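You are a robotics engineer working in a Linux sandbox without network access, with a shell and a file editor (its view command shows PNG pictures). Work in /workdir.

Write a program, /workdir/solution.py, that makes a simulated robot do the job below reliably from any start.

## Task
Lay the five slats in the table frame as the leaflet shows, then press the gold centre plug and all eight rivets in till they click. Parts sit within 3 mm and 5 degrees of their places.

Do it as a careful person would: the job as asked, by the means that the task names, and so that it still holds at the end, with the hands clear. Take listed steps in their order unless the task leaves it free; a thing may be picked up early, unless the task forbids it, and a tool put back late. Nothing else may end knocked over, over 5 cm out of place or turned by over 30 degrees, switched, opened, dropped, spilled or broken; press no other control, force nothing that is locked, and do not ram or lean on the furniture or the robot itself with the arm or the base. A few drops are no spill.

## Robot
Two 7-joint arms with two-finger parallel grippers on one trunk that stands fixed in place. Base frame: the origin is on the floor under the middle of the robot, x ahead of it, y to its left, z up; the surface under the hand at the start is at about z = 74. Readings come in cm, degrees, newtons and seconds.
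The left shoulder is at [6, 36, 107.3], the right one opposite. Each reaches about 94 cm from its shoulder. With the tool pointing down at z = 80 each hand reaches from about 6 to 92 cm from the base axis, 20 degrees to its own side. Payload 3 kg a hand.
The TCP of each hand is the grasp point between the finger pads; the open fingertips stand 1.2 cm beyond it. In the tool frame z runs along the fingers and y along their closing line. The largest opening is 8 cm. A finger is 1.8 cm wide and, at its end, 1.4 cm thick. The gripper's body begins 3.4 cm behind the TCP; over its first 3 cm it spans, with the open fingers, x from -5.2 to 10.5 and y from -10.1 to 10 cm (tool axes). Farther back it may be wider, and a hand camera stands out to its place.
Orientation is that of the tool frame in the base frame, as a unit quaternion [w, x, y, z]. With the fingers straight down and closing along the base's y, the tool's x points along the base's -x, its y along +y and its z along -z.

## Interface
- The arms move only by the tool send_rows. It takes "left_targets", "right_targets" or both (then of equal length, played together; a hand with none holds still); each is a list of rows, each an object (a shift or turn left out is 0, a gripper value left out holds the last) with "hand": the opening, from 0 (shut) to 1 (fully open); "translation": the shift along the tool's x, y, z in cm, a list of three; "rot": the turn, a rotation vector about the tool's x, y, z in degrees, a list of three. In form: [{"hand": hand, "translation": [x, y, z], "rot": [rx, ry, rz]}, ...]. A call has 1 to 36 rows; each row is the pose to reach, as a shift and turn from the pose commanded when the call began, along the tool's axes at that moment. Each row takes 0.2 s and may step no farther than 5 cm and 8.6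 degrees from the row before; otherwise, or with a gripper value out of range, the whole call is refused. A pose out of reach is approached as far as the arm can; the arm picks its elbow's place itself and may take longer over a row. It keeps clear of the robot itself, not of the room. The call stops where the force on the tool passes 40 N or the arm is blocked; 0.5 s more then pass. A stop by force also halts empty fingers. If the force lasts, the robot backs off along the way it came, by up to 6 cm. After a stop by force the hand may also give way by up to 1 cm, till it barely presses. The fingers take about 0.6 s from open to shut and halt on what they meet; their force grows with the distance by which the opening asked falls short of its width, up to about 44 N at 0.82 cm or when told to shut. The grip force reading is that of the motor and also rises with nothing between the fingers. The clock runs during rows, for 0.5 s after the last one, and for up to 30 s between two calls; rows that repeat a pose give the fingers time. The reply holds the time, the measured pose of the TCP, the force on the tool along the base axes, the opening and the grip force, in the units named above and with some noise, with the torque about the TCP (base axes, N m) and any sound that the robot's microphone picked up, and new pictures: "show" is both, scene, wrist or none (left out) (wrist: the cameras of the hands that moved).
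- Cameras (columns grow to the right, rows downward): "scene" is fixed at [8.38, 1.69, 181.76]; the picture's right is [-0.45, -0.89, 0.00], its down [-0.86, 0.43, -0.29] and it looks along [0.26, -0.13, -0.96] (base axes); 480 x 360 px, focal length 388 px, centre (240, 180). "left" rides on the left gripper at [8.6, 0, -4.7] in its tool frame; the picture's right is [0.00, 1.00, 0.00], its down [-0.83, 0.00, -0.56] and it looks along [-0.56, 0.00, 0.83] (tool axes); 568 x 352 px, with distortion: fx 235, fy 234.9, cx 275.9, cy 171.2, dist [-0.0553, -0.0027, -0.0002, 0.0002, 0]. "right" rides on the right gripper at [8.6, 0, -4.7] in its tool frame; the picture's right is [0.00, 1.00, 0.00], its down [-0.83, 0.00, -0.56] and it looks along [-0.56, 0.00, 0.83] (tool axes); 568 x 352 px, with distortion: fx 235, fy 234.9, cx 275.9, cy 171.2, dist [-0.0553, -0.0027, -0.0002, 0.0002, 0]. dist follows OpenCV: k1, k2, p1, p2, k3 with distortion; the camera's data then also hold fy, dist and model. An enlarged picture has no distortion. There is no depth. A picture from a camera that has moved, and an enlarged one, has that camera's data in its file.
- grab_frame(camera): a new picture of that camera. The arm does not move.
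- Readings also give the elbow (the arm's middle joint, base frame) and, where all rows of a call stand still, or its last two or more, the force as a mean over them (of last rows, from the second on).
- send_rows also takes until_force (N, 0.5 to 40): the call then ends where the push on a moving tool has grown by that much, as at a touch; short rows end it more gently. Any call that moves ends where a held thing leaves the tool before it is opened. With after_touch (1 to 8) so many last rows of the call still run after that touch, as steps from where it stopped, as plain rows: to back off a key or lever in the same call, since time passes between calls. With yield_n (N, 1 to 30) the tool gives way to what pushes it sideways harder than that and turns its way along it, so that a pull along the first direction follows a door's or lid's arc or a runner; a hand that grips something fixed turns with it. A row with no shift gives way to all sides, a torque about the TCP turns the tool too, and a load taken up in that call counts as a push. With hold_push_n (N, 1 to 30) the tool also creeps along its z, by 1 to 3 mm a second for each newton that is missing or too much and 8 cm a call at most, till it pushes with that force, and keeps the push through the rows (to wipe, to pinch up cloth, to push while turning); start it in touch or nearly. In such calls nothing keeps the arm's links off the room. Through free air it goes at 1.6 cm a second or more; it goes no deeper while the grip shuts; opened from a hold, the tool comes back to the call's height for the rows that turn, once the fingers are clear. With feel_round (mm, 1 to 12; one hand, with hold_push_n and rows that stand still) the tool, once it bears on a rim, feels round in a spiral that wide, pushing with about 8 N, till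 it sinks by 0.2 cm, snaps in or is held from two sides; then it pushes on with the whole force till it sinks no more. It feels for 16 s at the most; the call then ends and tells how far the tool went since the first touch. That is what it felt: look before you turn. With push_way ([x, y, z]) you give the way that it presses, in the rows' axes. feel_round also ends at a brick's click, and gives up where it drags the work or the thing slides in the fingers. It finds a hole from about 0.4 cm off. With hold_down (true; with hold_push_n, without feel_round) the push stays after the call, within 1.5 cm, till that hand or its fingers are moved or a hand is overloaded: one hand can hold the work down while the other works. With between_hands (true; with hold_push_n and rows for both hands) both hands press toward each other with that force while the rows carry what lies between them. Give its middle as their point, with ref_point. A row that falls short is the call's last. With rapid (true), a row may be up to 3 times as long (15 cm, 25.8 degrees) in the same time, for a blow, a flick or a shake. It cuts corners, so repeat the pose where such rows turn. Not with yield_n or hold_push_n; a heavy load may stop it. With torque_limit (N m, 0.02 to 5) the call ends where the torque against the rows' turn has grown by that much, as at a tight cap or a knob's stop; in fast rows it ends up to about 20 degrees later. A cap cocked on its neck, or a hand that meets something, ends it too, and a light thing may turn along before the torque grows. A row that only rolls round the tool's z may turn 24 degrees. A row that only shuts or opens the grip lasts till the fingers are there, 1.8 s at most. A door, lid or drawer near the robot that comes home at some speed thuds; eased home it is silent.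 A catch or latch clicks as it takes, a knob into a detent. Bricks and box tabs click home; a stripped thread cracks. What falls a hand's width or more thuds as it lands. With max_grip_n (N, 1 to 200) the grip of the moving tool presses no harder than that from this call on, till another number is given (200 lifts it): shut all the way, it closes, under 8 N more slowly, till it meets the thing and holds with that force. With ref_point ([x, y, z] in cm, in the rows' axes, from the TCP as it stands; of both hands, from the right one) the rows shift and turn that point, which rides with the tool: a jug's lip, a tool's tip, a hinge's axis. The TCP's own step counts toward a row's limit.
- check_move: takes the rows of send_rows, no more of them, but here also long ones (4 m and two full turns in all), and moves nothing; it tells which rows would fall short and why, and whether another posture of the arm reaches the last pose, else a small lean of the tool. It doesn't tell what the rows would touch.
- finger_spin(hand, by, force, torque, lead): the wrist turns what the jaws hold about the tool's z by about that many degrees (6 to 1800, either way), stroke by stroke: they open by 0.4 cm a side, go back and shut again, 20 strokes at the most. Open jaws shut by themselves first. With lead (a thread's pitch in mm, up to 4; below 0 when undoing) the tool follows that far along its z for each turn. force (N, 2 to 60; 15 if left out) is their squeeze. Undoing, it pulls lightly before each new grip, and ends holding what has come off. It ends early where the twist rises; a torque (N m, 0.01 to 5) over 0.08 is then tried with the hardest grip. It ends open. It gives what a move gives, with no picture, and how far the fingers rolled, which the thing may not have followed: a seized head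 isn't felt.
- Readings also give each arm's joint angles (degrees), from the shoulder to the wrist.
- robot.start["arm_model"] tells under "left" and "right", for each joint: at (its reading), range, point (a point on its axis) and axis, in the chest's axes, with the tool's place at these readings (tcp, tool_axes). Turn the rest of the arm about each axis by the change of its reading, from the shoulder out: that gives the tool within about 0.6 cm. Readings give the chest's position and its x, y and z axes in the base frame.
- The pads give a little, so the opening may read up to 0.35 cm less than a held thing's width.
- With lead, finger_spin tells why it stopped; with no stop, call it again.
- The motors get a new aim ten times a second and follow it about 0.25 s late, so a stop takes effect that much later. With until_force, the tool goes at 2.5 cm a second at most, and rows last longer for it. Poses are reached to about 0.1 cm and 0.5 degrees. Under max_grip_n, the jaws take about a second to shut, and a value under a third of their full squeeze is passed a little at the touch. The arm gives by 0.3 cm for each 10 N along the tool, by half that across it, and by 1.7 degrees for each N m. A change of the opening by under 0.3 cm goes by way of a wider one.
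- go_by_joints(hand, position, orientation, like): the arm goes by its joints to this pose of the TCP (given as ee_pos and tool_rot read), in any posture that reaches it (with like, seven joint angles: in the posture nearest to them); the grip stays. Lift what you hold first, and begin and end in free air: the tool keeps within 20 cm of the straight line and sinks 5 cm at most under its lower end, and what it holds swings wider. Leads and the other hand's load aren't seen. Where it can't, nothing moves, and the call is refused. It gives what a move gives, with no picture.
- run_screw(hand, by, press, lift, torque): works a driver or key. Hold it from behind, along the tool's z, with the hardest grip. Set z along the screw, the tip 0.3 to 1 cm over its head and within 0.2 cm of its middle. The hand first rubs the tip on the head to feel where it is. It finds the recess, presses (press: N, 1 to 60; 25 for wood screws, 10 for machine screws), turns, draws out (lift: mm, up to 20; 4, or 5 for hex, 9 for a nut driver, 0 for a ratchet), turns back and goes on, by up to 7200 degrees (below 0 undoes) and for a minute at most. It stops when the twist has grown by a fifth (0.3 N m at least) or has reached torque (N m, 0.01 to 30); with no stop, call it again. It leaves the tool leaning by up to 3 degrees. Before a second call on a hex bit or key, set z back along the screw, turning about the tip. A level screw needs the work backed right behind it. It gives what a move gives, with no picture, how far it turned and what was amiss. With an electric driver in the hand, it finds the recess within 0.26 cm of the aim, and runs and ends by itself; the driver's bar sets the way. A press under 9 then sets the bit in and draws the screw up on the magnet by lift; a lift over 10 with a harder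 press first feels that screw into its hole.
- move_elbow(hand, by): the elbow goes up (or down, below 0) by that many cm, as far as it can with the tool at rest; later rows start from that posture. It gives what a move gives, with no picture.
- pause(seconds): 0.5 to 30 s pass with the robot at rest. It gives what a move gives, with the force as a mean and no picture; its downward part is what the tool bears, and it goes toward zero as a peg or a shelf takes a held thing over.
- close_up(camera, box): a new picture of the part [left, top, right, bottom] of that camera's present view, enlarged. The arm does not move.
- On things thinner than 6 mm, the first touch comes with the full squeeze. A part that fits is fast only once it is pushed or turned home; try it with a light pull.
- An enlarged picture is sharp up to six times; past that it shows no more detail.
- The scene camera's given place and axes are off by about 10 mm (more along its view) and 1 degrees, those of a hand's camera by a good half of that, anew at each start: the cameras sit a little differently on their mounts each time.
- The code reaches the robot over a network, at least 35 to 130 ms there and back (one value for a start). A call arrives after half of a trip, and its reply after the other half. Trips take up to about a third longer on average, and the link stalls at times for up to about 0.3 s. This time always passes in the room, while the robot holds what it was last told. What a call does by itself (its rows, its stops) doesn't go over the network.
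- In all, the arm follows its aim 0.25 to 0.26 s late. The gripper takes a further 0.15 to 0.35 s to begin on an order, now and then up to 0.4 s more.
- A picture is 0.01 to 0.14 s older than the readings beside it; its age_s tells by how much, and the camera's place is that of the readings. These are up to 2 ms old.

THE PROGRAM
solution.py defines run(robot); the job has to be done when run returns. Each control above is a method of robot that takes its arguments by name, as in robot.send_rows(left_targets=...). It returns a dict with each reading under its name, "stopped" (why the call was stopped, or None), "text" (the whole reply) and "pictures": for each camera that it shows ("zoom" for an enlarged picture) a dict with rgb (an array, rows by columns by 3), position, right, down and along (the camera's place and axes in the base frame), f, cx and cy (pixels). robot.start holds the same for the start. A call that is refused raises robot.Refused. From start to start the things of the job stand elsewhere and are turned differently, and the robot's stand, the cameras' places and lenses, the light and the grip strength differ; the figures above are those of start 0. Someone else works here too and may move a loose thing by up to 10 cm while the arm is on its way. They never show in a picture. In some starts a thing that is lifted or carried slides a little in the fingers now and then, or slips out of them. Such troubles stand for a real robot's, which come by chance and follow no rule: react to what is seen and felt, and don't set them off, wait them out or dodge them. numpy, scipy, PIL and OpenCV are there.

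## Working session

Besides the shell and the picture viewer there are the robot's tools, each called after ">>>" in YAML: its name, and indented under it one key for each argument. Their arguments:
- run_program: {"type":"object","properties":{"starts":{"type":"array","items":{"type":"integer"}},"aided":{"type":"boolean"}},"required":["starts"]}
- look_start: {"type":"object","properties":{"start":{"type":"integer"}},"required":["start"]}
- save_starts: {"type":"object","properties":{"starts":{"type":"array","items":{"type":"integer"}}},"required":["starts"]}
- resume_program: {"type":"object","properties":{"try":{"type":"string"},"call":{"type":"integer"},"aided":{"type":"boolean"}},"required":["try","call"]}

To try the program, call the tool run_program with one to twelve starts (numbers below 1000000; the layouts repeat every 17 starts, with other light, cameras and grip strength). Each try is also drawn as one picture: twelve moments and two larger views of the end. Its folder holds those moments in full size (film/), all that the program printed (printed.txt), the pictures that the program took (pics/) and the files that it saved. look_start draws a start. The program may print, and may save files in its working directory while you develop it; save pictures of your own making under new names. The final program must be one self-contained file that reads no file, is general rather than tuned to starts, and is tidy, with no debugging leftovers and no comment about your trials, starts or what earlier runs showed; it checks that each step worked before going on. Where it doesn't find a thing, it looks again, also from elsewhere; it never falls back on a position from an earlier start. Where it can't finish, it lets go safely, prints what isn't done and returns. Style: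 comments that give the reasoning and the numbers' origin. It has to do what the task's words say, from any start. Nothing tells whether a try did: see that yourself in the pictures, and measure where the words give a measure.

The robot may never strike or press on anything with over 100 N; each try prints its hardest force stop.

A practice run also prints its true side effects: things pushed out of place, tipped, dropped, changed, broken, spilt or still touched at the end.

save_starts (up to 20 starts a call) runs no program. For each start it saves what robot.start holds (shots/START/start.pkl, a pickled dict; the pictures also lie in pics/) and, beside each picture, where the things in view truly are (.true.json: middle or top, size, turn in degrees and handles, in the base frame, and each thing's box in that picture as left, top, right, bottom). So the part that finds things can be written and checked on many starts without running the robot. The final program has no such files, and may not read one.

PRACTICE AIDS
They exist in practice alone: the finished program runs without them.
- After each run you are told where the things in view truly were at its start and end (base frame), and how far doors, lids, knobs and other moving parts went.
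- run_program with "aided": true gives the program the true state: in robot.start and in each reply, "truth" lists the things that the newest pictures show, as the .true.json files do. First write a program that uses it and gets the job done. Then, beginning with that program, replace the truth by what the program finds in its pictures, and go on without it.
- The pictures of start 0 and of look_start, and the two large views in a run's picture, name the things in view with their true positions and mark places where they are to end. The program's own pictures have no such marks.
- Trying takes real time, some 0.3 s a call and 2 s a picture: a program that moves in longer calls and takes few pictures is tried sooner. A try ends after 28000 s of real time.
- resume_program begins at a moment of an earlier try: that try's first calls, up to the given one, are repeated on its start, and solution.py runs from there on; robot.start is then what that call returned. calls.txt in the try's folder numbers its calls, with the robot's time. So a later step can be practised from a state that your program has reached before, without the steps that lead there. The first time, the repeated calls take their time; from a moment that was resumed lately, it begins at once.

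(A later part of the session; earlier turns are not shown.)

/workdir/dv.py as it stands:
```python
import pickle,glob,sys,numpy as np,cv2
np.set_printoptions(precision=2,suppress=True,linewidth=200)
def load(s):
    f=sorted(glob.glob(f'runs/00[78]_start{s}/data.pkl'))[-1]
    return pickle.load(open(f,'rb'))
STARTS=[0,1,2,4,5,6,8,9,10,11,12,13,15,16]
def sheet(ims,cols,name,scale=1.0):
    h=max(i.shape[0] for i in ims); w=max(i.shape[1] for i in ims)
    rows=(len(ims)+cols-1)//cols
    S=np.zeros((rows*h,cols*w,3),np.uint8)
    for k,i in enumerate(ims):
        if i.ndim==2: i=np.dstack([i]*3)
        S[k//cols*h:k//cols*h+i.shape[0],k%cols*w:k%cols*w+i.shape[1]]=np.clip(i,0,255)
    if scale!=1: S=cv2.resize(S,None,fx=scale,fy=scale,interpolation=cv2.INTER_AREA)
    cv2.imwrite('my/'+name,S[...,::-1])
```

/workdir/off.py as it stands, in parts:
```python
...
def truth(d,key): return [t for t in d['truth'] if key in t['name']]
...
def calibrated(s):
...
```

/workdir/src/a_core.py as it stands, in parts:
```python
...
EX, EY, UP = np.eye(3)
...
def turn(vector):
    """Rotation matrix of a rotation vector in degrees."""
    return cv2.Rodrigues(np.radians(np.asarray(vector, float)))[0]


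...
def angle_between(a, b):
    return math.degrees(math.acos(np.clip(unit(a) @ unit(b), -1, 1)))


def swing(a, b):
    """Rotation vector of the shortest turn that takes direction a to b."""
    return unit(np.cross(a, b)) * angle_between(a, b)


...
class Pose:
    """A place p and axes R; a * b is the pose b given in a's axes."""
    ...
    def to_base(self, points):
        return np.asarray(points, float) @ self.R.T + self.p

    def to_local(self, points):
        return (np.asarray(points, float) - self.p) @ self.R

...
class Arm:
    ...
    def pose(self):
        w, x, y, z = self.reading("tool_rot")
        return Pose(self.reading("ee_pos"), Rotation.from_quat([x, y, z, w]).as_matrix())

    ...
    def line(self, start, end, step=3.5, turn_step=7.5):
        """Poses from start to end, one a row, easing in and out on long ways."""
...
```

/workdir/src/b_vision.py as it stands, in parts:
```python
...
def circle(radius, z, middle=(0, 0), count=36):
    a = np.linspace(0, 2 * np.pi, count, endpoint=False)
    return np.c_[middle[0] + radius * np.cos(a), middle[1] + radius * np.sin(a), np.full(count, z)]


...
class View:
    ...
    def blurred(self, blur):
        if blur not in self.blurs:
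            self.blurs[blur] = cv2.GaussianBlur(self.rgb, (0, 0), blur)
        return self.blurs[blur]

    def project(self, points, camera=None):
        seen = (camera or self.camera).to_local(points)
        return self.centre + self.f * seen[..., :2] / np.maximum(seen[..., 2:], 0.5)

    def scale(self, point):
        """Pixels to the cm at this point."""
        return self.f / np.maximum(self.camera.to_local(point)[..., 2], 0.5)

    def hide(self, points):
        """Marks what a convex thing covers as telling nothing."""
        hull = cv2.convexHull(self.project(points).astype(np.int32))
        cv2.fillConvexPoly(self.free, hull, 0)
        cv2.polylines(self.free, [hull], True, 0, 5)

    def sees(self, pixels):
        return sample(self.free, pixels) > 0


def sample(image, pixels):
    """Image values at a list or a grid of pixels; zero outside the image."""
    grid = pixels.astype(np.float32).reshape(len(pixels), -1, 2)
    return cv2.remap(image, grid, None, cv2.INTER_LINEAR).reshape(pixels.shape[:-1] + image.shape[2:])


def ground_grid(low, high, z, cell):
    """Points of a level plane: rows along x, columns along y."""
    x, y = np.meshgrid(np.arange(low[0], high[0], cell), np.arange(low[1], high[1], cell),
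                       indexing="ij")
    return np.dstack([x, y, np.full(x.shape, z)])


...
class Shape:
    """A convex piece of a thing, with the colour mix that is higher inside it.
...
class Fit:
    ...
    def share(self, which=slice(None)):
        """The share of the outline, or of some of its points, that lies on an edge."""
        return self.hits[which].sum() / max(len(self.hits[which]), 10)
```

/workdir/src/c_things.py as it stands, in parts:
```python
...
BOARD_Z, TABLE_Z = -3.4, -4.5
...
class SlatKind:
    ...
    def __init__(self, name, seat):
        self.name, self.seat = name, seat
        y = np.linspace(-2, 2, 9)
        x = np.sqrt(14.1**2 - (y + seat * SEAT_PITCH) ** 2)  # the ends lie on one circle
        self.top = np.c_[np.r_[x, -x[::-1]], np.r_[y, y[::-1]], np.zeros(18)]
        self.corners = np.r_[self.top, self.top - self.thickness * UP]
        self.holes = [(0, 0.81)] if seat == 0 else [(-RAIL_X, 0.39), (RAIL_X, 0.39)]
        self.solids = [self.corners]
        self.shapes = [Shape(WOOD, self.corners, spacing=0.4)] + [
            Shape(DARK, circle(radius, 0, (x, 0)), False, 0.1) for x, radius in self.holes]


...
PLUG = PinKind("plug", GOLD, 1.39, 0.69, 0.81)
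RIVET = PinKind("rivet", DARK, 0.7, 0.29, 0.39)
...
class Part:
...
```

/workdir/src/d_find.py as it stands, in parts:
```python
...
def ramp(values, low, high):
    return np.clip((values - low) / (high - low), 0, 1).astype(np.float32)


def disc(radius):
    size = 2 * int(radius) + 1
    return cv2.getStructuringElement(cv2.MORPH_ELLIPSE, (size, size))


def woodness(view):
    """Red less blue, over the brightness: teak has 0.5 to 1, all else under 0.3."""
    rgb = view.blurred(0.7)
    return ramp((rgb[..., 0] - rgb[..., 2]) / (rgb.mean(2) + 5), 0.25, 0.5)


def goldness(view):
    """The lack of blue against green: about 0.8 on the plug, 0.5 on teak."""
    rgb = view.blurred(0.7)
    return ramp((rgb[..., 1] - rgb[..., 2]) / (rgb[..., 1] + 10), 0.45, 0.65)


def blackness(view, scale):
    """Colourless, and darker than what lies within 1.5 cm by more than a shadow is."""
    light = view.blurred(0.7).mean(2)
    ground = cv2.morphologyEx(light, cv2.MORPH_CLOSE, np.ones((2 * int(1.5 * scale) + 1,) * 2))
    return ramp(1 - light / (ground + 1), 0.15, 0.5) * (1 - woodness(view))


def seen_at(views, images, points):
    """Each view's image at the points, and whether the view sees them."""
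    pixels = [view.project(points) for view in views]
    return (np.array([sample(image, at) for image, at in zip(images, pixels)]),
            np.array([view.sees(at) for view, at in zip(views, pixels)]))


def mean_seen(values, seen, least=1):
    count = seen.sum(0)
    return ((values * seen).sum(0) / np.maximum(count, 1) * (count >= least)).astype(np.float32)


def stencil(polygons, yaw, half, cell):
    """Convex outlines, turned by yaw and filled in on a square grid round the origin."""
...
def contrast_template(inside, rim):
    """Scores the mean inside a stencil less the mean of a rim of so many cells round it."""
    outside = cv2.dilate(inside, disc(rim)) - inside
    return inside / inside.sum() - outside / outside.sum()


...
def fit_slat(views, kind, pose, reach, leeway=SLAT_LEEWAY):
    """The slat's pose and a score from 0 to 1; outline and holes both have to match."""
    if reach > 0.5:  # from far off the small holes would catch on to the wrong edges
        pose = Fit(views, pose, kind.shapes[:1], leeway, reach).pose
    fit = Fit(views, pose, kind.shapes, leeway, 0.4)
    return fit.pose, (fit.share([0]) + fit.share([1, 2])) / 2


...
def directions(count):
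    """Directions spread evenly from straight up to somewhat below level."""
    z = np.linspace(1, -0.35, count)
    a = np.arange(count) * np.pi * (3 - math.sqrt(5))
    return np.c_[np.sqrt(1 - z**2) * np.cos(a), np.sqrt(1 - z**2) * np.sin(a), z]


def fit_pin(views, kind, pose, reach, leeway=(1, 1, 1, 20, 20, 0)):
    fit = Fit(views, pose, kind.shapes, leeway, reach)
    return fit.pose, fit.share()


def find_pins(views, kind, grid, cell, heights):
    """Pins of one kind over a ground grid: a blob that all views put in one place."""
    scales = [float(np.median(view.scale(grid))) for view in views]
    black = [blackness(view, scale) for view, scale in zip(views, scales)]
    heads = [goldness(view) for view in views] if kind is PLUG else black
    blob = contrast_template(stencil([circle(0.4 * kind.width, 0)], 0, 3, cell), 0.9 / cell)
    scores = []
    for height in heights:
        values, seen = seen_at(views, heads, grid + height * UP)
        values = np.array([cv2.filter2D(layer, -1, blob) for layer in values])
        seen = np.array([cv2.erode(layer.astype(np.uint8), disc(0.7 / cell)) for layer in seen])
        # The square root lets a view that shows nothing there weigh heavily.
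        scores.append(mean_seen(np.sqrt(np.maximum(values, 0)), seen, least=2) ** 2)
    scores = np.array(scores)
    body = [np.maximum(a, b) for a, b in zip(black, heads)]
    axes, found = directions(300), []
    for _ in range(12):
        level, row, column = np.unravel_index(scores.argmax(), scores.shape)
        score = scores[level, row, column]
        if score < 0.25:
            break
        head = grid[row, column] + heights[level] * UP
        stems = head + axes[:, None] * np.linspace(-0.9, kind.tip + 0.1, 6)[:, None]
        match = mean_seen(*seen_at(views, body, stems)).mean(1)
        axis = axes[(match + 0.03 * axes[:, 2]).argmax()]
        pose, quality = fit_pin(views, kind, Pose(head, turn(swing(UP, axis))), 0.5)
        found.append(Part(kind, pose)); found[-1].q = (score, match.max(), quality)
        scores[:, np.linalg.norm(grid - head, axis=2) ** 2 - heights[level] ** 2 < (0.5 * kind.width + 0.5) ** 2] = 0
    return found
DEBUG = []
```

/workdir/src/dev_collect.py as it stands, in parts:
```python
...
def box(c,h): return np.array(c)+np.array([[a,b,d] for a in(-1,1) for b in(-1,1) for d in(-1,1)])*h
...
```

```bash
cd /workdir && python3 - <<'EOF'
p='src/c_things.py'; s=open(p).read()
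s=s.replace("Shape(WOOD, self.corners, spacing=0.4)","Shape(WOOD, self.top, spacing=0.3)")
open(p,'w').write(s)
p='src/d_find.py'; s=open(p).read()
s=s.replace('''    """The slat's pose and a score from 0 to 1; outline and holes both have to match."""''','''    """The slat's pose, and a score from 0 to 1 in which sides, ends and holes count alike."""''')
s=s.replace('''    return fit.pose, (fit.share([0]) + fit.share([1, 2])) / 2
''','''    piece = np.where(fit.shape > 0, 2, np.abs(fit.points[:, 1]) < 1.99)
    return fit.pose, np.mean([fit.share(piece == number) for number in np.unique(piece)] or [0])
''')
s=s.replace("Part(kind, pose)); found[-1].q","Part(kind, pose)); found[-1].q")
s=s.replace('''        scores[:, np.linalg.norm(grid - head, axis=2) ** 2 - heights[level] ** 2 < (0.5 * kind.width + 0.5) ** 2] = 0''','''        scores[:, np.linalg.norm((grid - head)[..., :2], axis=2) < kind.width / 2 + 0.5] = 0''')
open(p,'w').write(s)
EOF
cat > t15.py <<'EOF'
from off import *
import time
for s in STARTS:
    d,arms,V=calibrated(s)
    for side,a in arms.items():
        vs=[v for v in V if v.arm is a and v.tag=='survey']; F=a.F
        for v in vs: v.hide(F.to_base(box([21,-28,-4.5],[45,28,-4.5])))
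        t=time.time(); DEBUG.clear(); lo,hi=[-22,15 if side=='left' else -60],[36,60 if side=='left' else -15]
        g=F.to_base(ground_grid(lo,hi,TABLE_Z,.2)); line=[]; n=0
        for kind in (PLUG,RIVET):
            P=find_pins(vs,kind,g,.2,np.arange(.7,4.3,.5)); TT=[t for t in truth(d,kind.name) if (t['centre'][1]-F.p[1])*a.sign>0]; n+=len(TT)
            for p in P:
                cen=p.pose.to_base([0,0,-1]); T=min(TT or [dict(centre=[0,0,0])],key=lambda t:np.linalg.norm(cen-t['centre'])); e=np.linalg.norm(cen-T['centre'])
                q='%.2f/%.2f/%.2f'%p.q
                if e<1: n-=1; line.append('%s %s e%.2f t%.0f/%d'%(kind.name[0],q,e,angle_between(p.pose.R[:,2],UP),T['tilt']))
                else: line.append('FALSE %s %s %s'%(kind.name[0],q,F.to_local(p.pose.p).round(1).tolist()))
        print(s,side[0],'MISS' if n else '','t%.1f'%(time.time()-t),' | '.join(line))
EOF
python3 t15.py
```

```text
0 l  t1.8 r 0.76/1.00/0.82 e0.57 t28/0 | FALSE r 0.70/0.90/0.56 [-16.0, 37.3, -3.5] | r 0.56/0.97/0.86 e0.15 t2/0 | r 0.55/0.99/0.84 e0.49 t23/0 | FALSE r 0.46/0.82/0.87 [-0.0, 20.2, -2.1] | FALSE r 0.46/0.94/0.42 [4.7, 14.4, -1.4] | FALSE r 0.45/1.00/0.57 [-5.4, 15.1, -0.9] | r 0.39/0.95/0.76 e0.36 t20/0 | FALSE r 0.38/0.95/0.46 [0.6, 48.1, -3.7] | FALSE r 0.37/0.99/0.54 [6.1, 43.1, 0.1] | FALSE r 0.33/0.90/0.52 [5.6, 42.7, -0.8] | FALSE r 0.32/0.80/0.40 [-11.2, 29.5, -2.8]
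0 r MISS t1.9 p 0.56/0.90/0.91 e0.47 t26/0 | r 0.81/1.00/0.89 e0.24 t14/0 | r 0.76/1.00/0.92 e0.10 t2/0 | r 0.61/0.99/0.89 e0.08 t1/0 | r 0.57/0.91/0.91 e0.09 t5/0 | r 0.50/0.91/0.55 e0.63 t98/0 | FALSE r 0.48/1.00/0.54 [21.5, -60.2, 0.0] | FALSE r 0.42/0.64/0.55 [-17.3, -32.1, -1.5] | r 0.38/0.91/0.88 e0.16 t1/0 | FALSE r 0.34/1.00/0.49 [-5.5, -15.2, -0.4] | FALSE r 0.33/1.00/0.44 [0.2, -15.2, -0.2] | FALSE r 0.31/0.91/0.37 [4.5, -14.6, -1.1] | FALSE r 0.30/0.79/0.33 [-0.8, -36.6, -1.8]
1 l  t1.4 r 0.80/1.00/0.94 e0.08 t1/0 | r 0.80/1.00/0.87 e0.28 t13/0 | r 0.76/1.00/0.86 e0.06 t1/0 | r 0.70/0.97/0.85 e0.48 t25/0 | FALSE r 0.47/1.00/0.48 [-5.6, 15.1, -0.7] | FALSE r 0.44/0.60/0.83 [-0.0, 20.2, -2.1] | FALSE r 0.39/0.90/0.40 [4.8, 14.8, -1.0] | FALSE r 0.38/0.92/0.60 [1.1, 50.1, -4.5] | FALSE r 0.37/0.91/0.58 [-10.6, 49.4, -3.2] | FALSE r 0.32/0.90/0.41 [-13.0, 22.7, -2.5] | FALSE r 0.32/0.85/0.43 [0.8, 15.0, -0.3] | FALSE r 0.32/0.82/0.36 [-1.6, 15.2, -0.1]
1 r  t1.5 p 0.42/0.83/0.69 e0.44 t30/6 | r 0.80/0.98/0.93 e0.24 t14/0 | r 0.80/1.00/0.95 e0.02 t2/0 | r 0.68/0.88/0.90 e0.18 t1/0 | r 0.67/0.98/0.76 e0.27 t15/0 | FALSE r 0.56/0.87/0.47 [-0.3, -36.7, -1.1] | FALSE r 0.55/1.00/0.58 [21.1, -60.1, -0.1] | FALSE r 0.35/0.63/0.39 [3.8, -36.5, -1.5] | FALSE r 0.35/1.00/0.43 [0.0, -15.2, -0.2] | FALSE r 0.31/1.00/0.37 [-5.6, -15.3, -0.5] | FALSE r 0.29/0.76/0.43 [0.3, -42.0, -0.5] | FALSE r 0.29/0.99/0.43 [1.6, -15.0, -0.5] | FALSE r 0.28/0.44/0.46 [11.7, -60.1, -3.7]
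2 l MISS t1.7 r 0.78/1.00/0.84 e0.35 t16/0 | r 0.77/0.99/0.82 e0.55 t27/0 | r 0.77/1.00/0.93 e0.30 t1/0 | r 0.75/1.00/0.89 e0.22 t2/0 | r 0.50/0.82/0.93 e0.65 t35/0 | FALSE r 0.47/1.00/0.56 [-5.4, 14.8, -1.3] | FALSE r 0.43/0.94/0.48 [11.0, 46.4, -3.7] | FALSE r 0.41/0.93/0.50 [4.6, 14.6, -1.6] | FALSE r 0.37/0.51/0.86 [-0.0, 20.3, -1.9] | FALSE r 0.36/0.92/0.50 [-7.2, 48.9, -2.9] | r 0.34/1.00/0.51 e0.86 t36/0 | FALSE r 0.28/0.79/0.53 [-12.3, 22.4, -2.5]
2 r MISS t1.6 p 0.56/0.88/0.89 e0.58 t27/0 | r 0.75/1.00/0.83 e0.66 t38/0 | r 0.70/0.99/0.80 e0.35 t19/0 | r 0.59/0.93/0.95 e0.13 t0/0 | r 0.57/0.81/0.86 e0.42 t22/0 | FALSE r 0.52/1.00/0.46 [21.1, -59.8, -0.2] | r 0.46/0.82/0.43 e0.74 t107/0 | FALSE r 0.39/1.00/0.52 [-5.3, -15.2, -0.3] | FALSE r 0.38/0.66/0.48 [-15.1, -31.4, -2.6] | FALSE r 0.37/1.00/0.47 [15.6, -38.4, -0.1] | FALSE r 0.37/0.64/0.44 [11.9, -60.1, -3.8] | FALSE r 0.35/0.94/0.45 [4.6, -14.5, -1.2] | FALSE r 0.33/0.85/0.41 [-1.1, -36.7, -1.1]
4 l MISS t1.5 r 0.80/1.00/0.85 e0.28 t14/0 | r 0.69/0.90/0.93 e0.45 t21/0 | r 0.68/0.99/0.91 e0.05 t1/0 | r 0.54/0.97/0.73 e0.48 t26/0 | FALSE r 0.44/0.62/0.75 [-0.0, 20.2, -2.1] | FALSE r 0.42/1.00/0.56 [-5.4, 14.8, -1.2] | r 0.39/0.91/0.91 e0.09 t1/0 | FALSE r 0.36/0.88/0.41 [4.6, 14.8, -1.0] | FALSE r 0.34/0.83/0.48 [-9.7, 43.6, -3.2] | FALSE r 0.34/0.93/0.45 [-3.9, 50.2, -3.4] | FALSE r 0.32/0.75/0.47 [-17.2, 26.1, -4.1] | r 0.30/1.00/0.56 e0.91 t34/0
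4 r MISS t1.7 p 0.61/0.93/0.86 e0.47 t24/0 | r 0.71/1.00/0.88 e0.10 t2/0 | r 0.71/0.98/0.82 e0.56 t28/0 | r 0.67/0.98/0.85 e0.46 t25/0 | r 0.55/0.89/0.94 e0.06 t1/0 | FALSE r 0.53/0.97/0.62 [21.2, -60.3, -0.2] | FALSE r 0.46/0.82/0.60 [17.9, -24.4, -3.2] | FALSE r 0.38/0.79/0.61 [10.8, -42.4, -3.6] | FALSE r 0.34/0.99/0.48 [-5.5, -14.9, -0.9] | r 0.32/1.00/0.45 e0.87 t40/0 | FALSE r 0.31/0.77/0.38 [-0.9, -36.7, -1.1] | FALSE r 0.29/0.81/0.36 [4.4, -14.6, -1.1] | FALSE r 0.28/0.80/0.33 [2.0, -36.6, -1.5]
5 l MISS t1.6 r 0.74/1.00/0.93 e0.56 t33/0 | r 0.68/0.98/0.91 e0.14 t1/0 | r 0.68/0.95/0.91 e0.23 t1/0 | r 0.54/0.88/0.80 e0.37 t16/0 | FALSE r 0.54/0.70/0.56 [-16.3, 41.1, -3.1] | FALSE r 0.50/0.63/0.78 [-0.0, 20.2, -2.1] | FALSE r 0.46/1.00/0.55 [-5.4, 14.9, -1.2] | FALSE r 0.43/0.89/0.32 [4.7, 14.7, -1.2] | FALSE r 0.43/0.85/0.50 [17.3, 27.2, -2.4] | r 0.38/0.91/0.42 e0.53 t103/0 | FALSE r 0.36/0.92/0.36 [-0.6, 15.5, 0.3] | FALSE r 0.35/0.68/0.28 [1.2, 43.1, -1.9]
5 r  t1.7 p 0.65/0.92/0.89 e0.45 t27/0 | r 0.81/1.00/0.95 e0.07 t2/0 | r 0.81/1.00/0.89 e0.06 t1/0 | r 0.74/1.00/0.95 e0.12 t1/0 | FALSE r 0.56/1.00/0.55 [21.4, -60.4, -0.4] | r 0.54/0.90/0.83 e0.29 t18/0 | FALSE r 0.36/0.99/0.39 [-0.2, -15.4, -0.0] | FALSE r 0.35/0.88/0.48 [-3.5, -50.0, -3.5] | FALSE r 0.35/0.81/0.33 [-1.2, -36.7, -0.6] | FALSE r 0.34/0.61/0.44 [-7.7, -42.9, -1.8] | FALSE r 0.34/1.00/0.36 [-5.4, -15.1, -0.8] | FALSE r 0.33/0.90/0.32 [4.4, -15.1, -0.6] | FALSE r 0.32/0.98/0.38 [1.3, -15.4, 0.2]
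6 l  t1.7 r 0.78/1.00/0.89 e0.29 t14/0 | r 0.78/1.00/0.88 e0.10 t2/0 | r 0.66/0.99/0.91 e0.11 t2/0 | r 0.61/0.96/0.78 e0.07 t3/0 | FALSE r 0.43/1.00/0.52 [-5.4, 15.1, -0.6] | FALSE r 0.43/0.87/0.58 [14.8, 35.9, -3.6] | FALSE r 0.42/0.57/0.80 [-0.0, 20.3, -1.9] | FALSE r 0.38/0.87/0.50 [4.7, 14.2, -1.9] | FALSE r 0.38/0.90/0.57 [-9.4, 50.6, -3.4] | FALSE r 0.38/0.81/0.52 [15.0, 42.6, -3.6] | FALSE r 0.36/0.91/0.38 [-1.3, 15.2, -0.1] | FALSE r 0.35/0.92/0.45 [0.6, 15.2, -0.2]
6 r MISS t1.7 p 0.73/0.97/0.90 e0.38 t51/70 | p 0.51/0.98/0.86 e0.92 t19/70 | r 0.74/0.97/0.91 e0.07 t2/0 | r 0.74/0.99/0.90 e0.13 t9/0 | r 0.70/0.93/0.95 e0.12 t0/0 | r 0.67/0.85/0.86 e0.18 t8/0 | r 0.40/0.85/0.91 e0.08 t1/0 | FALSE r 0.37/0.86/0.38 [-0.5, -36.7, -1.3] | FALSE r 0.35/0.93/0.42 [0.0, -15.4, 0.0] | FALSE r 0.34/0.90/0.40 [4.4, -14.7, -0.9] | FALSE r 0.33/1.00/0.36 [-5.6, -14.9, -0.9] | FALSE r 0.31/0.61/0.40 [12.1, -60.3, -4.0] | FALSE r 0.31/0.73/0.50 [-16.8, -20.7, -3.2] | FALSE r 0.30/0.75/0.31 [-22.2, -31.1, -0.1]
8 l MISS t1.4 r 0.77/1.00/0.93 e0.09 t1/0 | r 0.74/1.00/0.91 e0.14 t3/0 | r 0.73/1.00/0.94 e0.07 t3/0 | r 0.68/0.99/0.94 e0.08 t3/0 | r 0.46/0.84/0.94 e0.12 t2/0 | FALSE r 0.42/0.97/0.56 [10.4, 50.2, -3.3] | FALSE r 0.40/1.00/0.36 [-5.3, 14.6, -1.3] | FALSE r 0.37/0.83/0.56 [16.1, 37.4, -3.5] | FALSE r 0.37/0.58/0.84 [-0.0, 20.2, -2.0] | FALSE r 0.33/0.86/0.45 [4.7, 14.2, -1.8] | FALSE r 0.33/0.92/0.44 [-12.2, 22.8, -2.2] | FALSE r 0.30/0.83/0.41 [-10.9, 22.4, -3.0]
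8 r MISS t1.8 p 0.69/1.00/0.91 e0.63 t33/0 | r 0.76/1.00/0.90 e0.12 t2/0 | r 0.73/0.97/0.92 e0.08 t0/0 | r 0.70/0.97/0.83 e0.30 t16/0 | r 0.59/0.97/0.76 e0.83 t38/0 | FALSE r 0.59/1.00/0.59 [21.2, -60.4, -0.6] | r 0.44/0.84/0.95 e0.09 t1/0 | r 0.38/1.00/0.83 e0.28 t10/0 | FALSE r 0.37/0.88/0.59 [18.7, -19.8, -3.2] | r 0.35/0.84/0.93 e0.06 t1/0 | FALSE r 0.31/0.89/0.35 [0.6, -15.3, -0.1] | FALSE r 0.30/0.88/0.35 [-1.4, -15.3, -0.2] | FALSE r 0.28/0.72/0.22 [0.2, -36.7, -0.8]
9 l MISS t1.6 r 0.75/1.00/0.88 e0.24 t3/0 | FALSE r 0.68/0.91/0.67 [-15.9, 32.7, -3.3] | r 0.66/0.97/0.89 e0.20 t10/0 | r 0.64/1.00/0.84 e0.86 t9/55 | FALSE r 0.53/0.98/0.62 [-17.6, 23.6, -3.9] | FALSE r 0.49/1.00/0.62 [-5.4, 14.7, -1.3] | FALSE r 0.44/0.59/0.84 [-0.0, 20.2, -2.0] | FALSE r 0.37/0.89/0.35 [4.7, 14.5, -1.2] | FALSE r 0.36/0.73/0.51 [-15.0, 39.5, -3.5] | FALSE r 0.33/1.00/0.40 [5.8, 45.5, -0.7] | FALSE r 0.32/0.88/0.46 [-0.5, 15.0, -0.4] | FALSE r 0.31/0.81/0.49 [-12.4, 22.7, -2.6]
9 r MISS t1.8 p 0.55/0.84/0.86 e0.51 t28/0 | r 0.78/1.00/0.88 e0.13 t3/0 | r 0.73/0.99/0.92 e0.12 t4/0 | r 0.60/0.93/0.91 e0.15 t1/0 | FALSE r 0.56/1.00/0.51 [21.1, -60.2, -0.7] | r 0.45/0.99/0.64 e0.36 t15/6 | FALSE r 0.44/0.87/0.53 [-1.6, -32.3, -1.1] | r 0.43/0.87/0.40 e0.64 t96/0 | FALSE r 0.41/0.91/0.44 [0.0, -32.2, -1.9] | FALSE r 0.36/0.97/0.41 [0.3, -15.3, -0.0] | r 0.36/1.00/0.90 e0.74 t40/0 | FALSE r 0.35/0.90/0.37 [1.0, -32.0, -1.9] | FALSE r 0.34/0.79/0.38 [17.9, -60.2, -3.8]
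10 l MISS t1.6 r 0.78/1.00/0.85 e0.08 t2/0 | r 0.66/0.97/0.72 e0.60 t37/0 | FALSE r 0.55/1.00/0.63 [14.3, 43.9, -0.5] | r 0.55/0.87/0.86 e0.27 t12/0 | FALSE r 0.45/1.00/0.55 [-5.5, 14.9, -0.9] | FALSE r 0.43/0.74/0.46 [17.2, 44.0, -4.4] | FALSE r 0.43/0.61/0.83 [-0.0, 20.2, -2.1] | FALSE r 0.42/0.86/0.49 [-2.0, 44.4, -3.9] | FALSE r 0.40/0.98/0.45 [-2.2, 43.3, -0.7] | FALSE r 0.35/0.94/0.46 [-7.1, 22.5, -2.1] | FALSE r 0.35/0.86/0.40 [4.7, 14.9, -0.9] | FALSE r 0.34/0.88/0.53 [-2.9, 22.2, -2.7]
10 r MISS t1.8 p 0.68/0.96/0.93 e0.56 t27/0 | r 0.78/1.00/0.84 e0.06 t2/0 | r 0.74/1.00/0.95 e0.09 t1/0 | r 0.72/1.00/0.96 e0.10 t2/0 | r 0.49/0.78/0.44 e0.75 t12/0 | r 0.44/0.87/0.41 e0.29 t100/0 | FALSE r 0.37/1.00/0.55 [-5.2, -15.4, -0.5] | FALSE r 0.35/0.78/0.35 [-0.8, -36.7, -0.7] | FALSE r 0.33/0.90/0.43 [-0.0, -15.3, -0.1] | FALSE r 0.33/1.00/0.62 [20.6, -60.1, 0.4] | FALSE r 0.30/0.91/0.44 [4.5, -14.6, -0.9] | r 0.29/0.99/0.50 e0.69 t36/0 | FALSE r 0.27/0.92/0.39 [1.6, -15.0, -0.4]
11 l  t1.3 r 0.78/1.00/0.93 e0.12 t4/0 | r 0.73/1.00/0.88 e0.09 t3/0 | r 0.57/0.90/0.92 e0.08 t3/0 | r 0.52/1.00/0.84 e0.05 t2/0 | FALSE r 0.46/1.00/0.54 [-5.5, 15.0, -0.8] | FALSE r 0.45/0.98/0.47 [-8.1, 38.1, -2.2] | FALSE r 0.44/0.99/0.35 [-6.8, 38.2, -1.7] | FALSE r 0.43/0.98/0.45 [0.0, 38.1, -1.8] | FALSE r 0.43/0.99/0.35 [-5.5, 38.4, -2.2] | FALSE r 0.41/0.99/0.43 [-3.9, 38.5, -2.2] | FALSE r 0.40/1.00/0.44 [1.4, 42.8, 0.4] | FALSE r 0.40/0.45/0.82 [0.0, 20.1, -2.2]
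11 r MISS t1.6 p 0.68/0.99/0.92 e0.60 t37/0 | r 0.75/1.00/0.90 e0.05 t3/0 | r 0.73/1.00/0.91 e0.07 t3/0 | r 0.60/0.86/0.89 e0.10 t4/0 | r 0.56/0.85/0.86 e0.15 t2/0 | r 0.51/0.85/0.90 e0.02 t2/0 | FALSE r 0.32/0.86/0.38 [0.3, -15.5, 0.2] | FALSE r 0.30/0.69/0.30 [-22.1, -30.9, -3.3] | FALSE r 0.30/0.97/0.29 [-5.5, -15.2, -0.3] | FALSE r 0.28/0.53/0.46 [-20.7, -23.9, -0.3] | FALSE r 0.28/0.72/0.56 [9.4, -42.6, -3.8] | FALSE r 0.26/0.76/0.51 [-21.0, -30.7, -1.4] | FALSE r 0.26/1.00/0.25 [20.5, -60.2, -0.3]
12 l MISS t1.7 r 0.81/0.99/0.86 e0.22 t10/0 | r 0.77/1.00/0.84 e0.20 t12/0 | r 0.64/0.92/0.84 e0.22 t9/0 | FALSE r 0.54/0.85/0.46 [-6.6, 35.1, -1.9] | FALSE r 0.42/1.00/0.50 [-5.3, 14.9, -1.2] | FALSE r 0.39/0.59/0.85 [0.0, 20.2, -2.1] | FALSE r 0.37/0.90/0.28 [4.8, 14.9, -0.9] | FALSE r 0.33/0.82/0.42 [-10.7, 29.6, -2.8] | FALSE r 0.32/0.90/0.44 [1.3, 15.2, -0.1] | FALSE r 0.31/0.83/0.48 [-2.2, 29.6, -2.7] | FALSE r 0.31/0.54/0.37 [-20.5, 27.6, -0.1] | FALSE r 0.31/0.83/0.46 [-6.3, 47.6, -3.3]
12 r MISS t1.8 p 0.71/0.99/0.91 e0.67 t40/0 | r 0.82/1.00/0.94 e0.06 t1/0 | r 0.71/1.00/0.95 e0.09 t1/0 | r 0.66/0.94/0.79 e0.42 t21/0 | FALSE r 0.54/1.00/0.63 [21.3, -60.5, -1.1] | r 0.53/0.87/0.90 e0.13 t3/0 | r 0.52/0.93/0.96 e0.07 t1/0 | FALSE r 0.45/0.62/0.31 [-22.1, -22.6, -0.6] | FALSE r 0.39/0.65/0.51 [5.9, -43.6, -3.2] | FALSE r 0.32/0.93/0.37 [0.5, -15.4, 0.1] | FALSE r 0.31/0.54/0.31 [-7.8, -36.6, -1.3] | FALSE r 0.30/1.00/0.31 [-5.6, -15.2, -0.5] | FALSE r 0.29/1.00/0.50 [20.3, -58.8, -0.2]
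13 l MISS t1.7 r 0.76/1.00/0.90 e0.37 t18/0 | r 0.74/0.98/0.78 e0.39 t19/0 | r 0.67/0.99/0.93 e0.09 t3/0 | FALSE r 0.54/0.83/0.50 [-4.4, 33.9, -2.4] | FALSE r 0.43/0.79/0.61 [20.2, 29.6, -3.7] | FALSE r 0.41/1.00/0.46 [-5.3, 14.6, -1.5] | FALSE r 0.39/0.86/0.66 [19.2, 29.8, -1.9] | FALSE r 0.37/0.91/0.34 [-0.9, 15.3, -0.0] | FALSE r 0.35/0.92/0.46 [0.7, 15.3, -0.1] | FALSE r 0.34/0.81/0.60 [21.5, 29.6, -4.1] | FALSE r 0.34/0.88/0.45 [4.6, 14.5, -1.2] | FALSE r 0.33/0.87/0.54 [-10.7, 49.6, -3.3]
13 r MISS t1.8 p 0.71/1.00/0.93 e0.56 t39/0 | r 0.80/1.00/0.91 e0.02 t3/0 | r 0.78/1.00/0.87 e0.21 t2/0 | r 0.77/0.96/0.91 e0.16 t1/0 | r 0.62/0.97/0.90 e0.21 t5/0 | FALSE r 0.52/1.00/0.50 [21.4, -60.4, -0.2] | r 0.47/0.94/0.50 e0.85 t35/0 | FALSE r 0.36/0.93/0.35 [-0.7, -36.7, -1.3] | FALSE r 0.33/0.59/0.48 [6.7, -43.5, -2.4] | FALSE r 0.32/0.97/0.32 [-5.5, -15.1, -0.6] | FALSE r 0.32/0.88/0.30 [0.6, -36.6, -1.3] | FALSE r 0.31/0.68/0.43 [-20.8, -30.7, -0.5] | FALSE r 0.30/0.86/0.53 [14.4, -26.3, -2.7]
15 l  t1.8 r 0.80/1.00/0.91 e0.08 t3/0 | r 0.77/1.00/0.82 e0.18 t8/0 | r 0.69/0.99/0.95 e0.04 t2/0 | r 0.66/0.90/0.88 e0.26 t12/0 | FALSE r 0.48/1.00/0.52 [-5.3, 14.9, -0.9] | FALSE r 0.39/0.57/0.83 [-0.0, 20.2, -2.0] | FALSE r 0.37/0.85/0.42 [4.7, 14.5, -1.3] | FALSE r 0.31/0.84/0.43 [-9.1, 22.9, -2.1] | FALSE r 0.30/0.84/0.40 [-7.7, 22.8, -2.2] | FALSE r 0.30/0.79/0.40 [1.1, 15.3, 0.0] | FALSE r 0.30/0.78/0.48 [-4.1, 22.5, -2.3] | FALSE r 0.29/0.87/0.49 [-11.2, 22.3, -2.5]
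15 r MISS t1.8 p 0.66/0.99/0.85 e0.80 t49/0 | FALSE p 0.39/0.83/0.46 [16.8, -31.2, -2.4] | r 0.78/1.00/0.90 e0.22 t12/0 | r 0.67/1.00/0.79 e0.52 t21/47 | r 0.66/1.00/0.80 e0.43 t26/0 | FALSE r 0.60/1.00/0.63 [21.6, -60.3, -0.8] | r 0.54/0.83/0.87 e0.06 t2/0 | FALSE r 0.50/0.89/0.58 [15.0, -32.3, -2.9] | FALSE r 0.48/1.00/0.52 [-9.9, -44.0, -4.4] | r 0.46/0.96/0.60 e0.58 t103/0 | r 0.36/1.00/0.39 e0.91 t26/0 | FALSE r 0.35/0.99/0.42 [-0.1, -15.4, 0.2] | FALSE r 0.35/0.72/0.48 [15.6, -33.0, -3.2] | FALSE r 0.33/0.58/0.40 [15.3, -60.2, -3.8]
16 l  t1.8 r 0.77/1.00/0.93 e0.10 t2/0 | r 0.77/1.00/0.81 e0.29 t9/0 | r 0.64/1.00/0.73 e0.17 t5/0 | r 0.63/0.97/0.81 e0.25 t13/0 | FALSE r 0.46/0.98/0.54 [-8.4, 22.9, -2.0] | FALSE r 0.45/0.99/0.38 [-6.9, 22.8, -2.4] | FALSE r 0.43/1.00/0.56 [-5.4, 14.9, -1.1] | FALSE r 0.41/0.98/0.43 [-5.3, 22.9, -2.1] | FALSE r 0.41/0.93/0.42 [6.5, 51.1, -3.6] | FALSE r 0.40/0.99/0.44 [-9.5, 22.8, -2.4] | FALSE r 0.40/0.95/0.38 [-4.6, 22.9, -2.0] | FALSE r 0.38/0.53/0.79 [-0.0, 20.2, -2.0]
16 r MISS t1.9 p 0.50/0.84/0.82 e0.39 t22/0 | r 0.79/1.00/0.93 e0.06 t2/0 | r 0.71/0.98/0.94 e0.08 t2/0 | r 0.69/0.98/0.93 e0.07 t2/0 | FALSE r 0.59/1.00/0.51 [21.1, -60.3, -0.2] | r 0.49/0.90/0.82 e0.06 t3/0 | r 0.38/0.87/0.51 e0.74 t107/0 | r 0.38/0.87/0.48 e0.18 t109/0 | FALSE r 0.37/1.00/0.39 [0.4, -15.4, 0.1] | FALSE r 0.33/0.85/0.39 [-0.9, -36.7, -1.0] | r 0.33/0.84/0.89 e0.11 t1/0 | r 0.32/0.99/0.55 e0.63 t51/0 | FALSE r 0.32/0.58/0.90 [0.0, -40.0, -1.1]
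```

```bash
cd /workdir && python3 - <<'EOF'
p='src/d_find.py'; s=open(p).read()
a=s.index('def fit_pin'); 
s=s[:a]+'''def fit_pin(views, kind, pose, reach, leeway=(1, 1, 1, 25, 25, 0)):
    fit = Fit(views, pose, kind.shapes, leeway, reach)
    return fit.pose, fit.share()


def stem_direction(views, black, kind, head):
    """The pin's axis whose stem, where it shows beside the head, covers most black."""
    axes = directions(300)
    stems = head + axes[:, None] * np.linspace(-0.6, kind.tip, 8)[:, None]
    gain = np.zeros(len(axes))
    for view, image in zip(views, black):
        pixels = view.project(stems)
        out = np.linalg.norm(pixels - view.project(head), axis=2) / view.scale(head)
        shown = np.diff(np.maximum(out, kind.width / 2), axis=1) * view.sees(pixels[:, 1:])
        gain += ((sample(image, pixels[:, 1:]) - 0.6) * shown).sum(1)
    return axes[gain.argmax()]


def find_pins(views, kind, grid, cell, heights, most=20):
    """Pins of one kind over a ground grid: blobs that all views put in one place."""
    black = [blackness(view, float(np.median(view.scale(grid)))) for view in views]
    heads = [goldness(view) for view in views] if kind is PLUG else black
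    blob = contrast_template(stencil([circle(0.4 * kind.width, 0)], 0, 3, cell), 0.9 / cell)
    scores = []
    for height in heights:
        values, seen = seen_at(views, heads, grid + height * UP)
        values = np.array([cv2.filter2D(layer, -1, blob) for layer in values])
        seen = np.array([cv2.erode(layer.astype(np.uint8), disc(0.7 / cell)) for layer in seen])
        # The square root lets a view that shows nothing there weigh heavily.
        scores.append(mean_seen(np.sqrt(np.maximum(values, 0)), seen, least=2) ** 2)
    scores, found = np.array(scores), []
    for _ in range(most):
        level, row, column = np.unravel_index(scores.argmax(), scores.shape)
        if scores[level, row, column] < 0.25:
            break
        head = grid[row, column] + heights[level] * UP
        sc = scores[level, row, column]
        scores[:, np.linalg.norm((grid - head)[..., :2], axis=2) < kind.width / 2 + 0.5] = 0
        if mean_seen(*seen_at(views, heads, head[None]))[0] < 0.3:
            continue  # made up of the rays to pins that are found already
        pose, quality = max((fit_pin(views, kind, Pose(head, turn(swing(UP, axis))), 0.5)
                             for axis in (UP, stem_direction(views, black, kind, head))),
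                            key=lambda fit: fit[1])
        if quality > 0.62:
            found.append(Part(kind, pose)); found[-1].q = (sc, quality)
            for view, image in zip(views, heads):
                for solid in kind.solids:
                    hull = cv2.convexHull(view.project(pose.to_base(solid * 1.2)).astype(np.int32))
                    cv2.fillConvexPoly(image, hull, 0)
    return found
DEBUG = []
'''
open(p,'w').write(s)
EOF
cat > t15.py <<'EOF'
from off import *
import time
Q=[]
for s in STARTS:
    d,arms,V=calibrated(s)
    for side,a in arms.items():
        vs=[v for v in V if v.arm is a and v.tag=='survey']; F=a.F
        for v in vs: v.hide(F.to_base(box([21,-28,-4.5],[45,28,-4.5])))
        t=time.time(); DEBUG.clear(); lo,hi=[-22,15 if side=='left' else -58],[36,60 if side=='left' else -15]
        g=F.to_base(ground_grid(lo,hi,TABLE_Z,.2)); line=[]
        for kind in (PLUG,RIVET):
            P=find_pins(vs,kind,g,.2,np.arange(.7,4.3,.5)); TT=[t for t in truth(d,kind.name) if (t['centre'][1]-F.p[1])*a.sign>0]
            for p in P:
                cen=p.pose.to_base([0,0,-1]); T=min(TT or [dict(centre=[0,0,0])],key=lambda t:np.linalg.norm(cen-t['centre'])); e=np.linalg.norm(cen-T['centre'])
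                q='%.2f/%.2f'%p.q; l=F.to_local(p.pose.p); tl=angle_between(p.pose.R[:,2],UP)
                if e<1:
                    TT.remove(T); Q.append(p.q)
                    if e>.3 or abs(tl-T['tilt'])>8: line.append('%s %s e%.2f t%.0f/%d'%(kind.name[0],q,e,tl,T['tilt']))
                elif min(np.hypot(l[0],l[1]-20.2),np.hypot(l[0],l[1]+40))>1: line.append('FALSE %s %s %s'%(kind.name[0],q,l.round(1).tolist()))
            for T in TT: line.append('MISS %s %s'%(kind.name,F.to_local(T['centre']).round(1).tolist()))
        if line: print(s,side[0],'t%.1f'%(time.time()-t),' | '.join(line))
print(np.percentile(Q,[0,5,50],axis=0))
EOF
python3 t15.py
```

```text
0 l t3.6 FALSE r 0.70/0.62 [-16.0, 37.2, -3.3]
0 r t3.6 p 0.56/0.82 e0.25 t11/0
1 r t2.9 r 0.67/0.83 e0.26 t12/0
2 l t3.2 r 0.77/0.93 e0.31 t2/0
6 r t3.5 p 0.73/0.84 e0.92 t18/70
9 l t3.4 FALSE r 0.68/0.66 [-15.9, 32.7, -3.2] | MISS rivet [-15.6, 32.1, -1.9]
10 l t3.5 MISS rivet [-1.8, 43.9, -3.0]
10 r t2.6 p 0.68/0.91 e0.22 t9/0 | MISS rivet [-3.2, -31.9, -1.8]
12 l t3.8 MISS rivet [-6.7, 34.8, -1.9]
13 l t3.1 FALSE r 0.43/0.64 [20.3, 29.5, -3.9] | MISS rivet [-4.7, 33.6, -1.8]
16 r t3.3 p 0.50/0.78 e0.23 t10/0
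[[0.39 0.65]
 [0.53 0.8 ]
 [0.7  0.9 ]]
```

```bash
cd /workdir && cat > t16.py <<'EOF'
from off import *
ims=[]
for s,side,l in [(0,'left',[-16,37.2,-1.5]),(9,'left',[-15.6,32.1,-1.9]),(10,'left',[-1.8,43.9,-3]),(10,'right',[-3.2,-31.9,-1.8]),(12,'left',[-6.7,34.8,-1.9]),(13,'left',[-4.7,33.6,-1.8])]:
    d,arms,V=calibrated(s); a=arms[side]; P=a.F.to_base(l)
    for v in V:
        if v.arm is a and v.tag=='survey':
            u=v.project(P); b=blackness(v,6.)
            for im in (v.rgb,b*255):
                ims.append(cv2.resize(cv2.getRectSubPix(im.astype(np.float32),(50,40),(float(u[0]),float(u[1]))),None,fx=5,fy=5,interpolation=cv2.INTER_CUBIC))
sheet(ims,6,'a.png')
EOF
python3 t16.py
```

```text
(no output)
```

View /workdir/my/a.png

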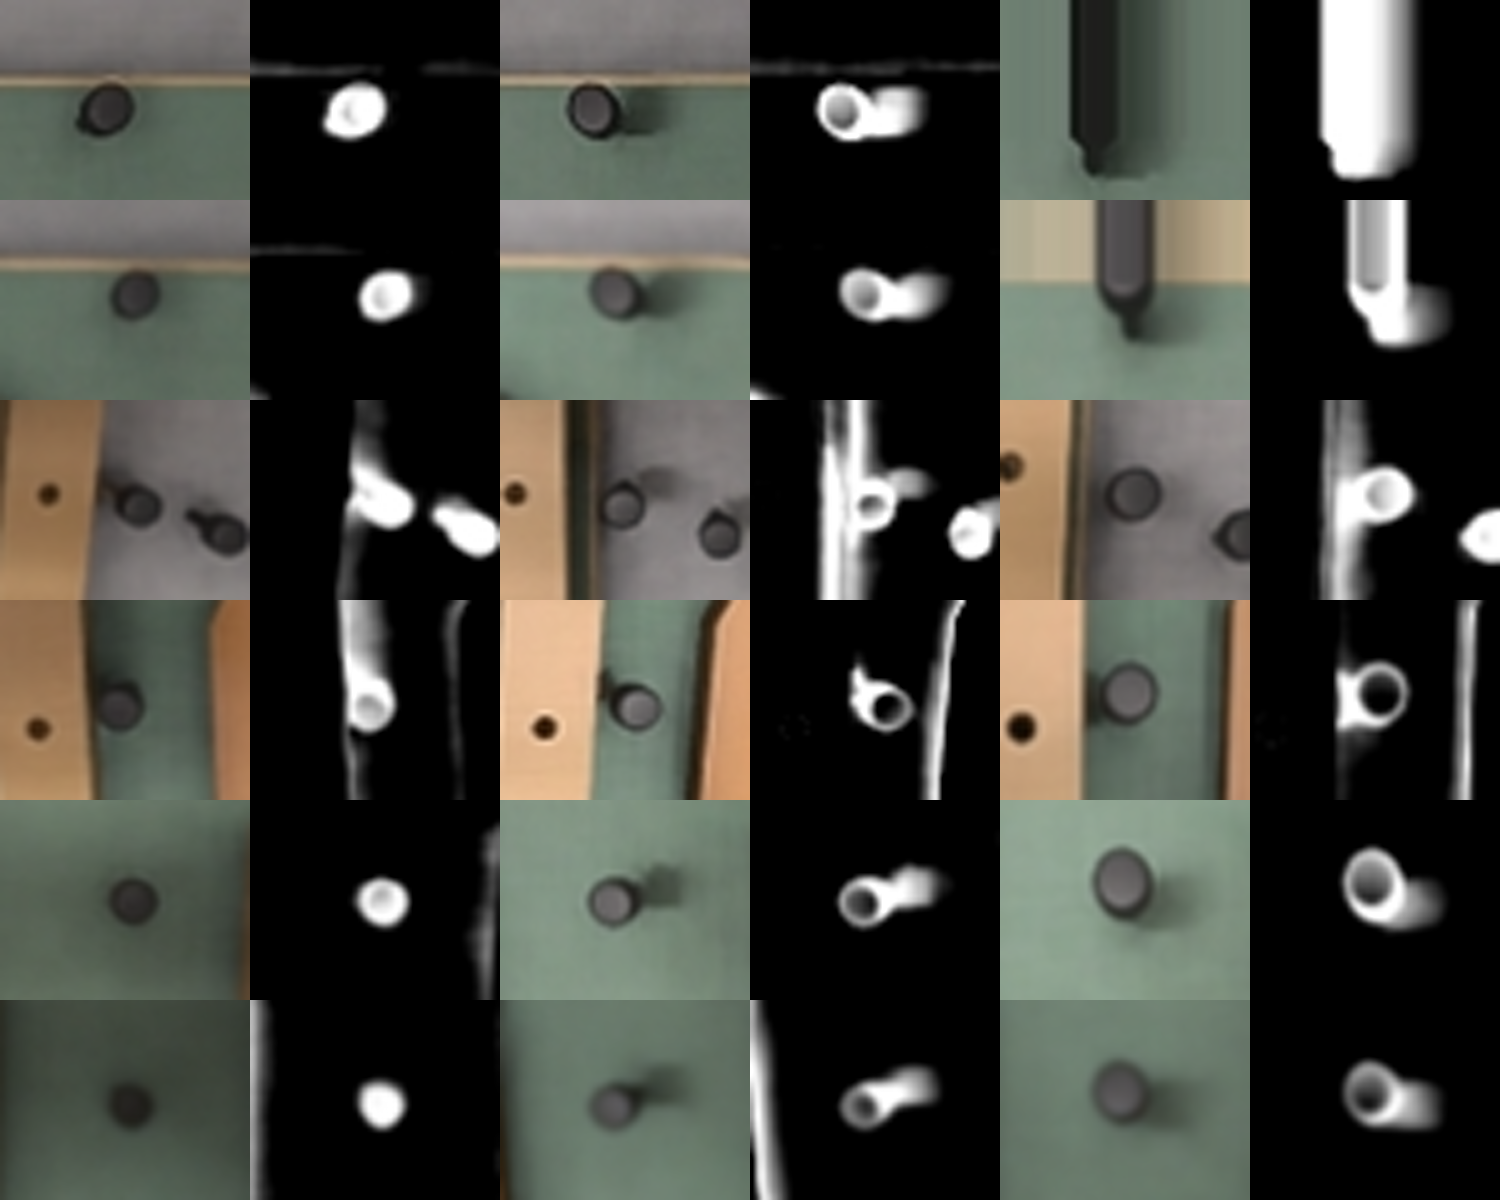

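```bash
cd /workdir && python3 - <<'EOF'
p='src/d_find.py'; s=open(p).read()
a=s.index('def blackness'); b=s.index('def seen_at')
s=s[:a]+'''def blackness(view, scale):
    """Small colourless patches that are darker, or less green, than what is round them.

    A head's top can shine as bright as the board, but it is never green, while
    a shadow on the board always is.
    """
    rgb = view.blurred(0.7)
    light = rgb.mean(2) + 1
    green = cv2.GaussianBlur((rgb[..., 1] - rgb[..., 0]) / (light + 10), (0, 0), 0.7)
    window = np.ones((2 * int(1.5 * scale) + 1,) * 2)
    darker = 1 - light / cv2.morphologyEx(light, cv2.MORPH_CLOSE, window)
    greyer = cv2.morphologyEx(np.maximum(green, 0), cv2.MORPH_CLOSE, window) - np.maximum(green, 0)
    return (np.maximum(ramp(darker, 0.15, 0.5), ramp(greyer, 0.04, 0.1) * ramp(darker, 0, 0.05))
            * (1 - ramp(green, 0.05, 0.13)) * (1 - woodness(view)))


'''+s[b:]
open(p,'w').write(s)
EOF
python3 t15.py; python3 t16.py
```

```text
0 r t2.0 p 0.56/0.82 e0.25 t11/0
1 r t2.4 r 0.67/0.83 e0.26 t12/0
2 l t2.4 r 0.77/0.93 e0.31 t2/0
6 r t2.1 p 0.73/0.84 e0.92 t18/70
9 r t2.5 p 0.55/0.81 e0.43 t25/0
10 r t2.1 p 0.68/0.91 e0.22 t9/0
13 l t2.6 FALSE r 0.42/0.68 [20.7, 29.5, -4.1]
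16 l t2.2 r 0.64/0.74 e0.56 t21/0
16 r t1.8 p 0.50/0.78 e0.23 t10/0
[[0.42 0.65]
 [0.55 0.79]
 [0.77 0.9 ]]
```

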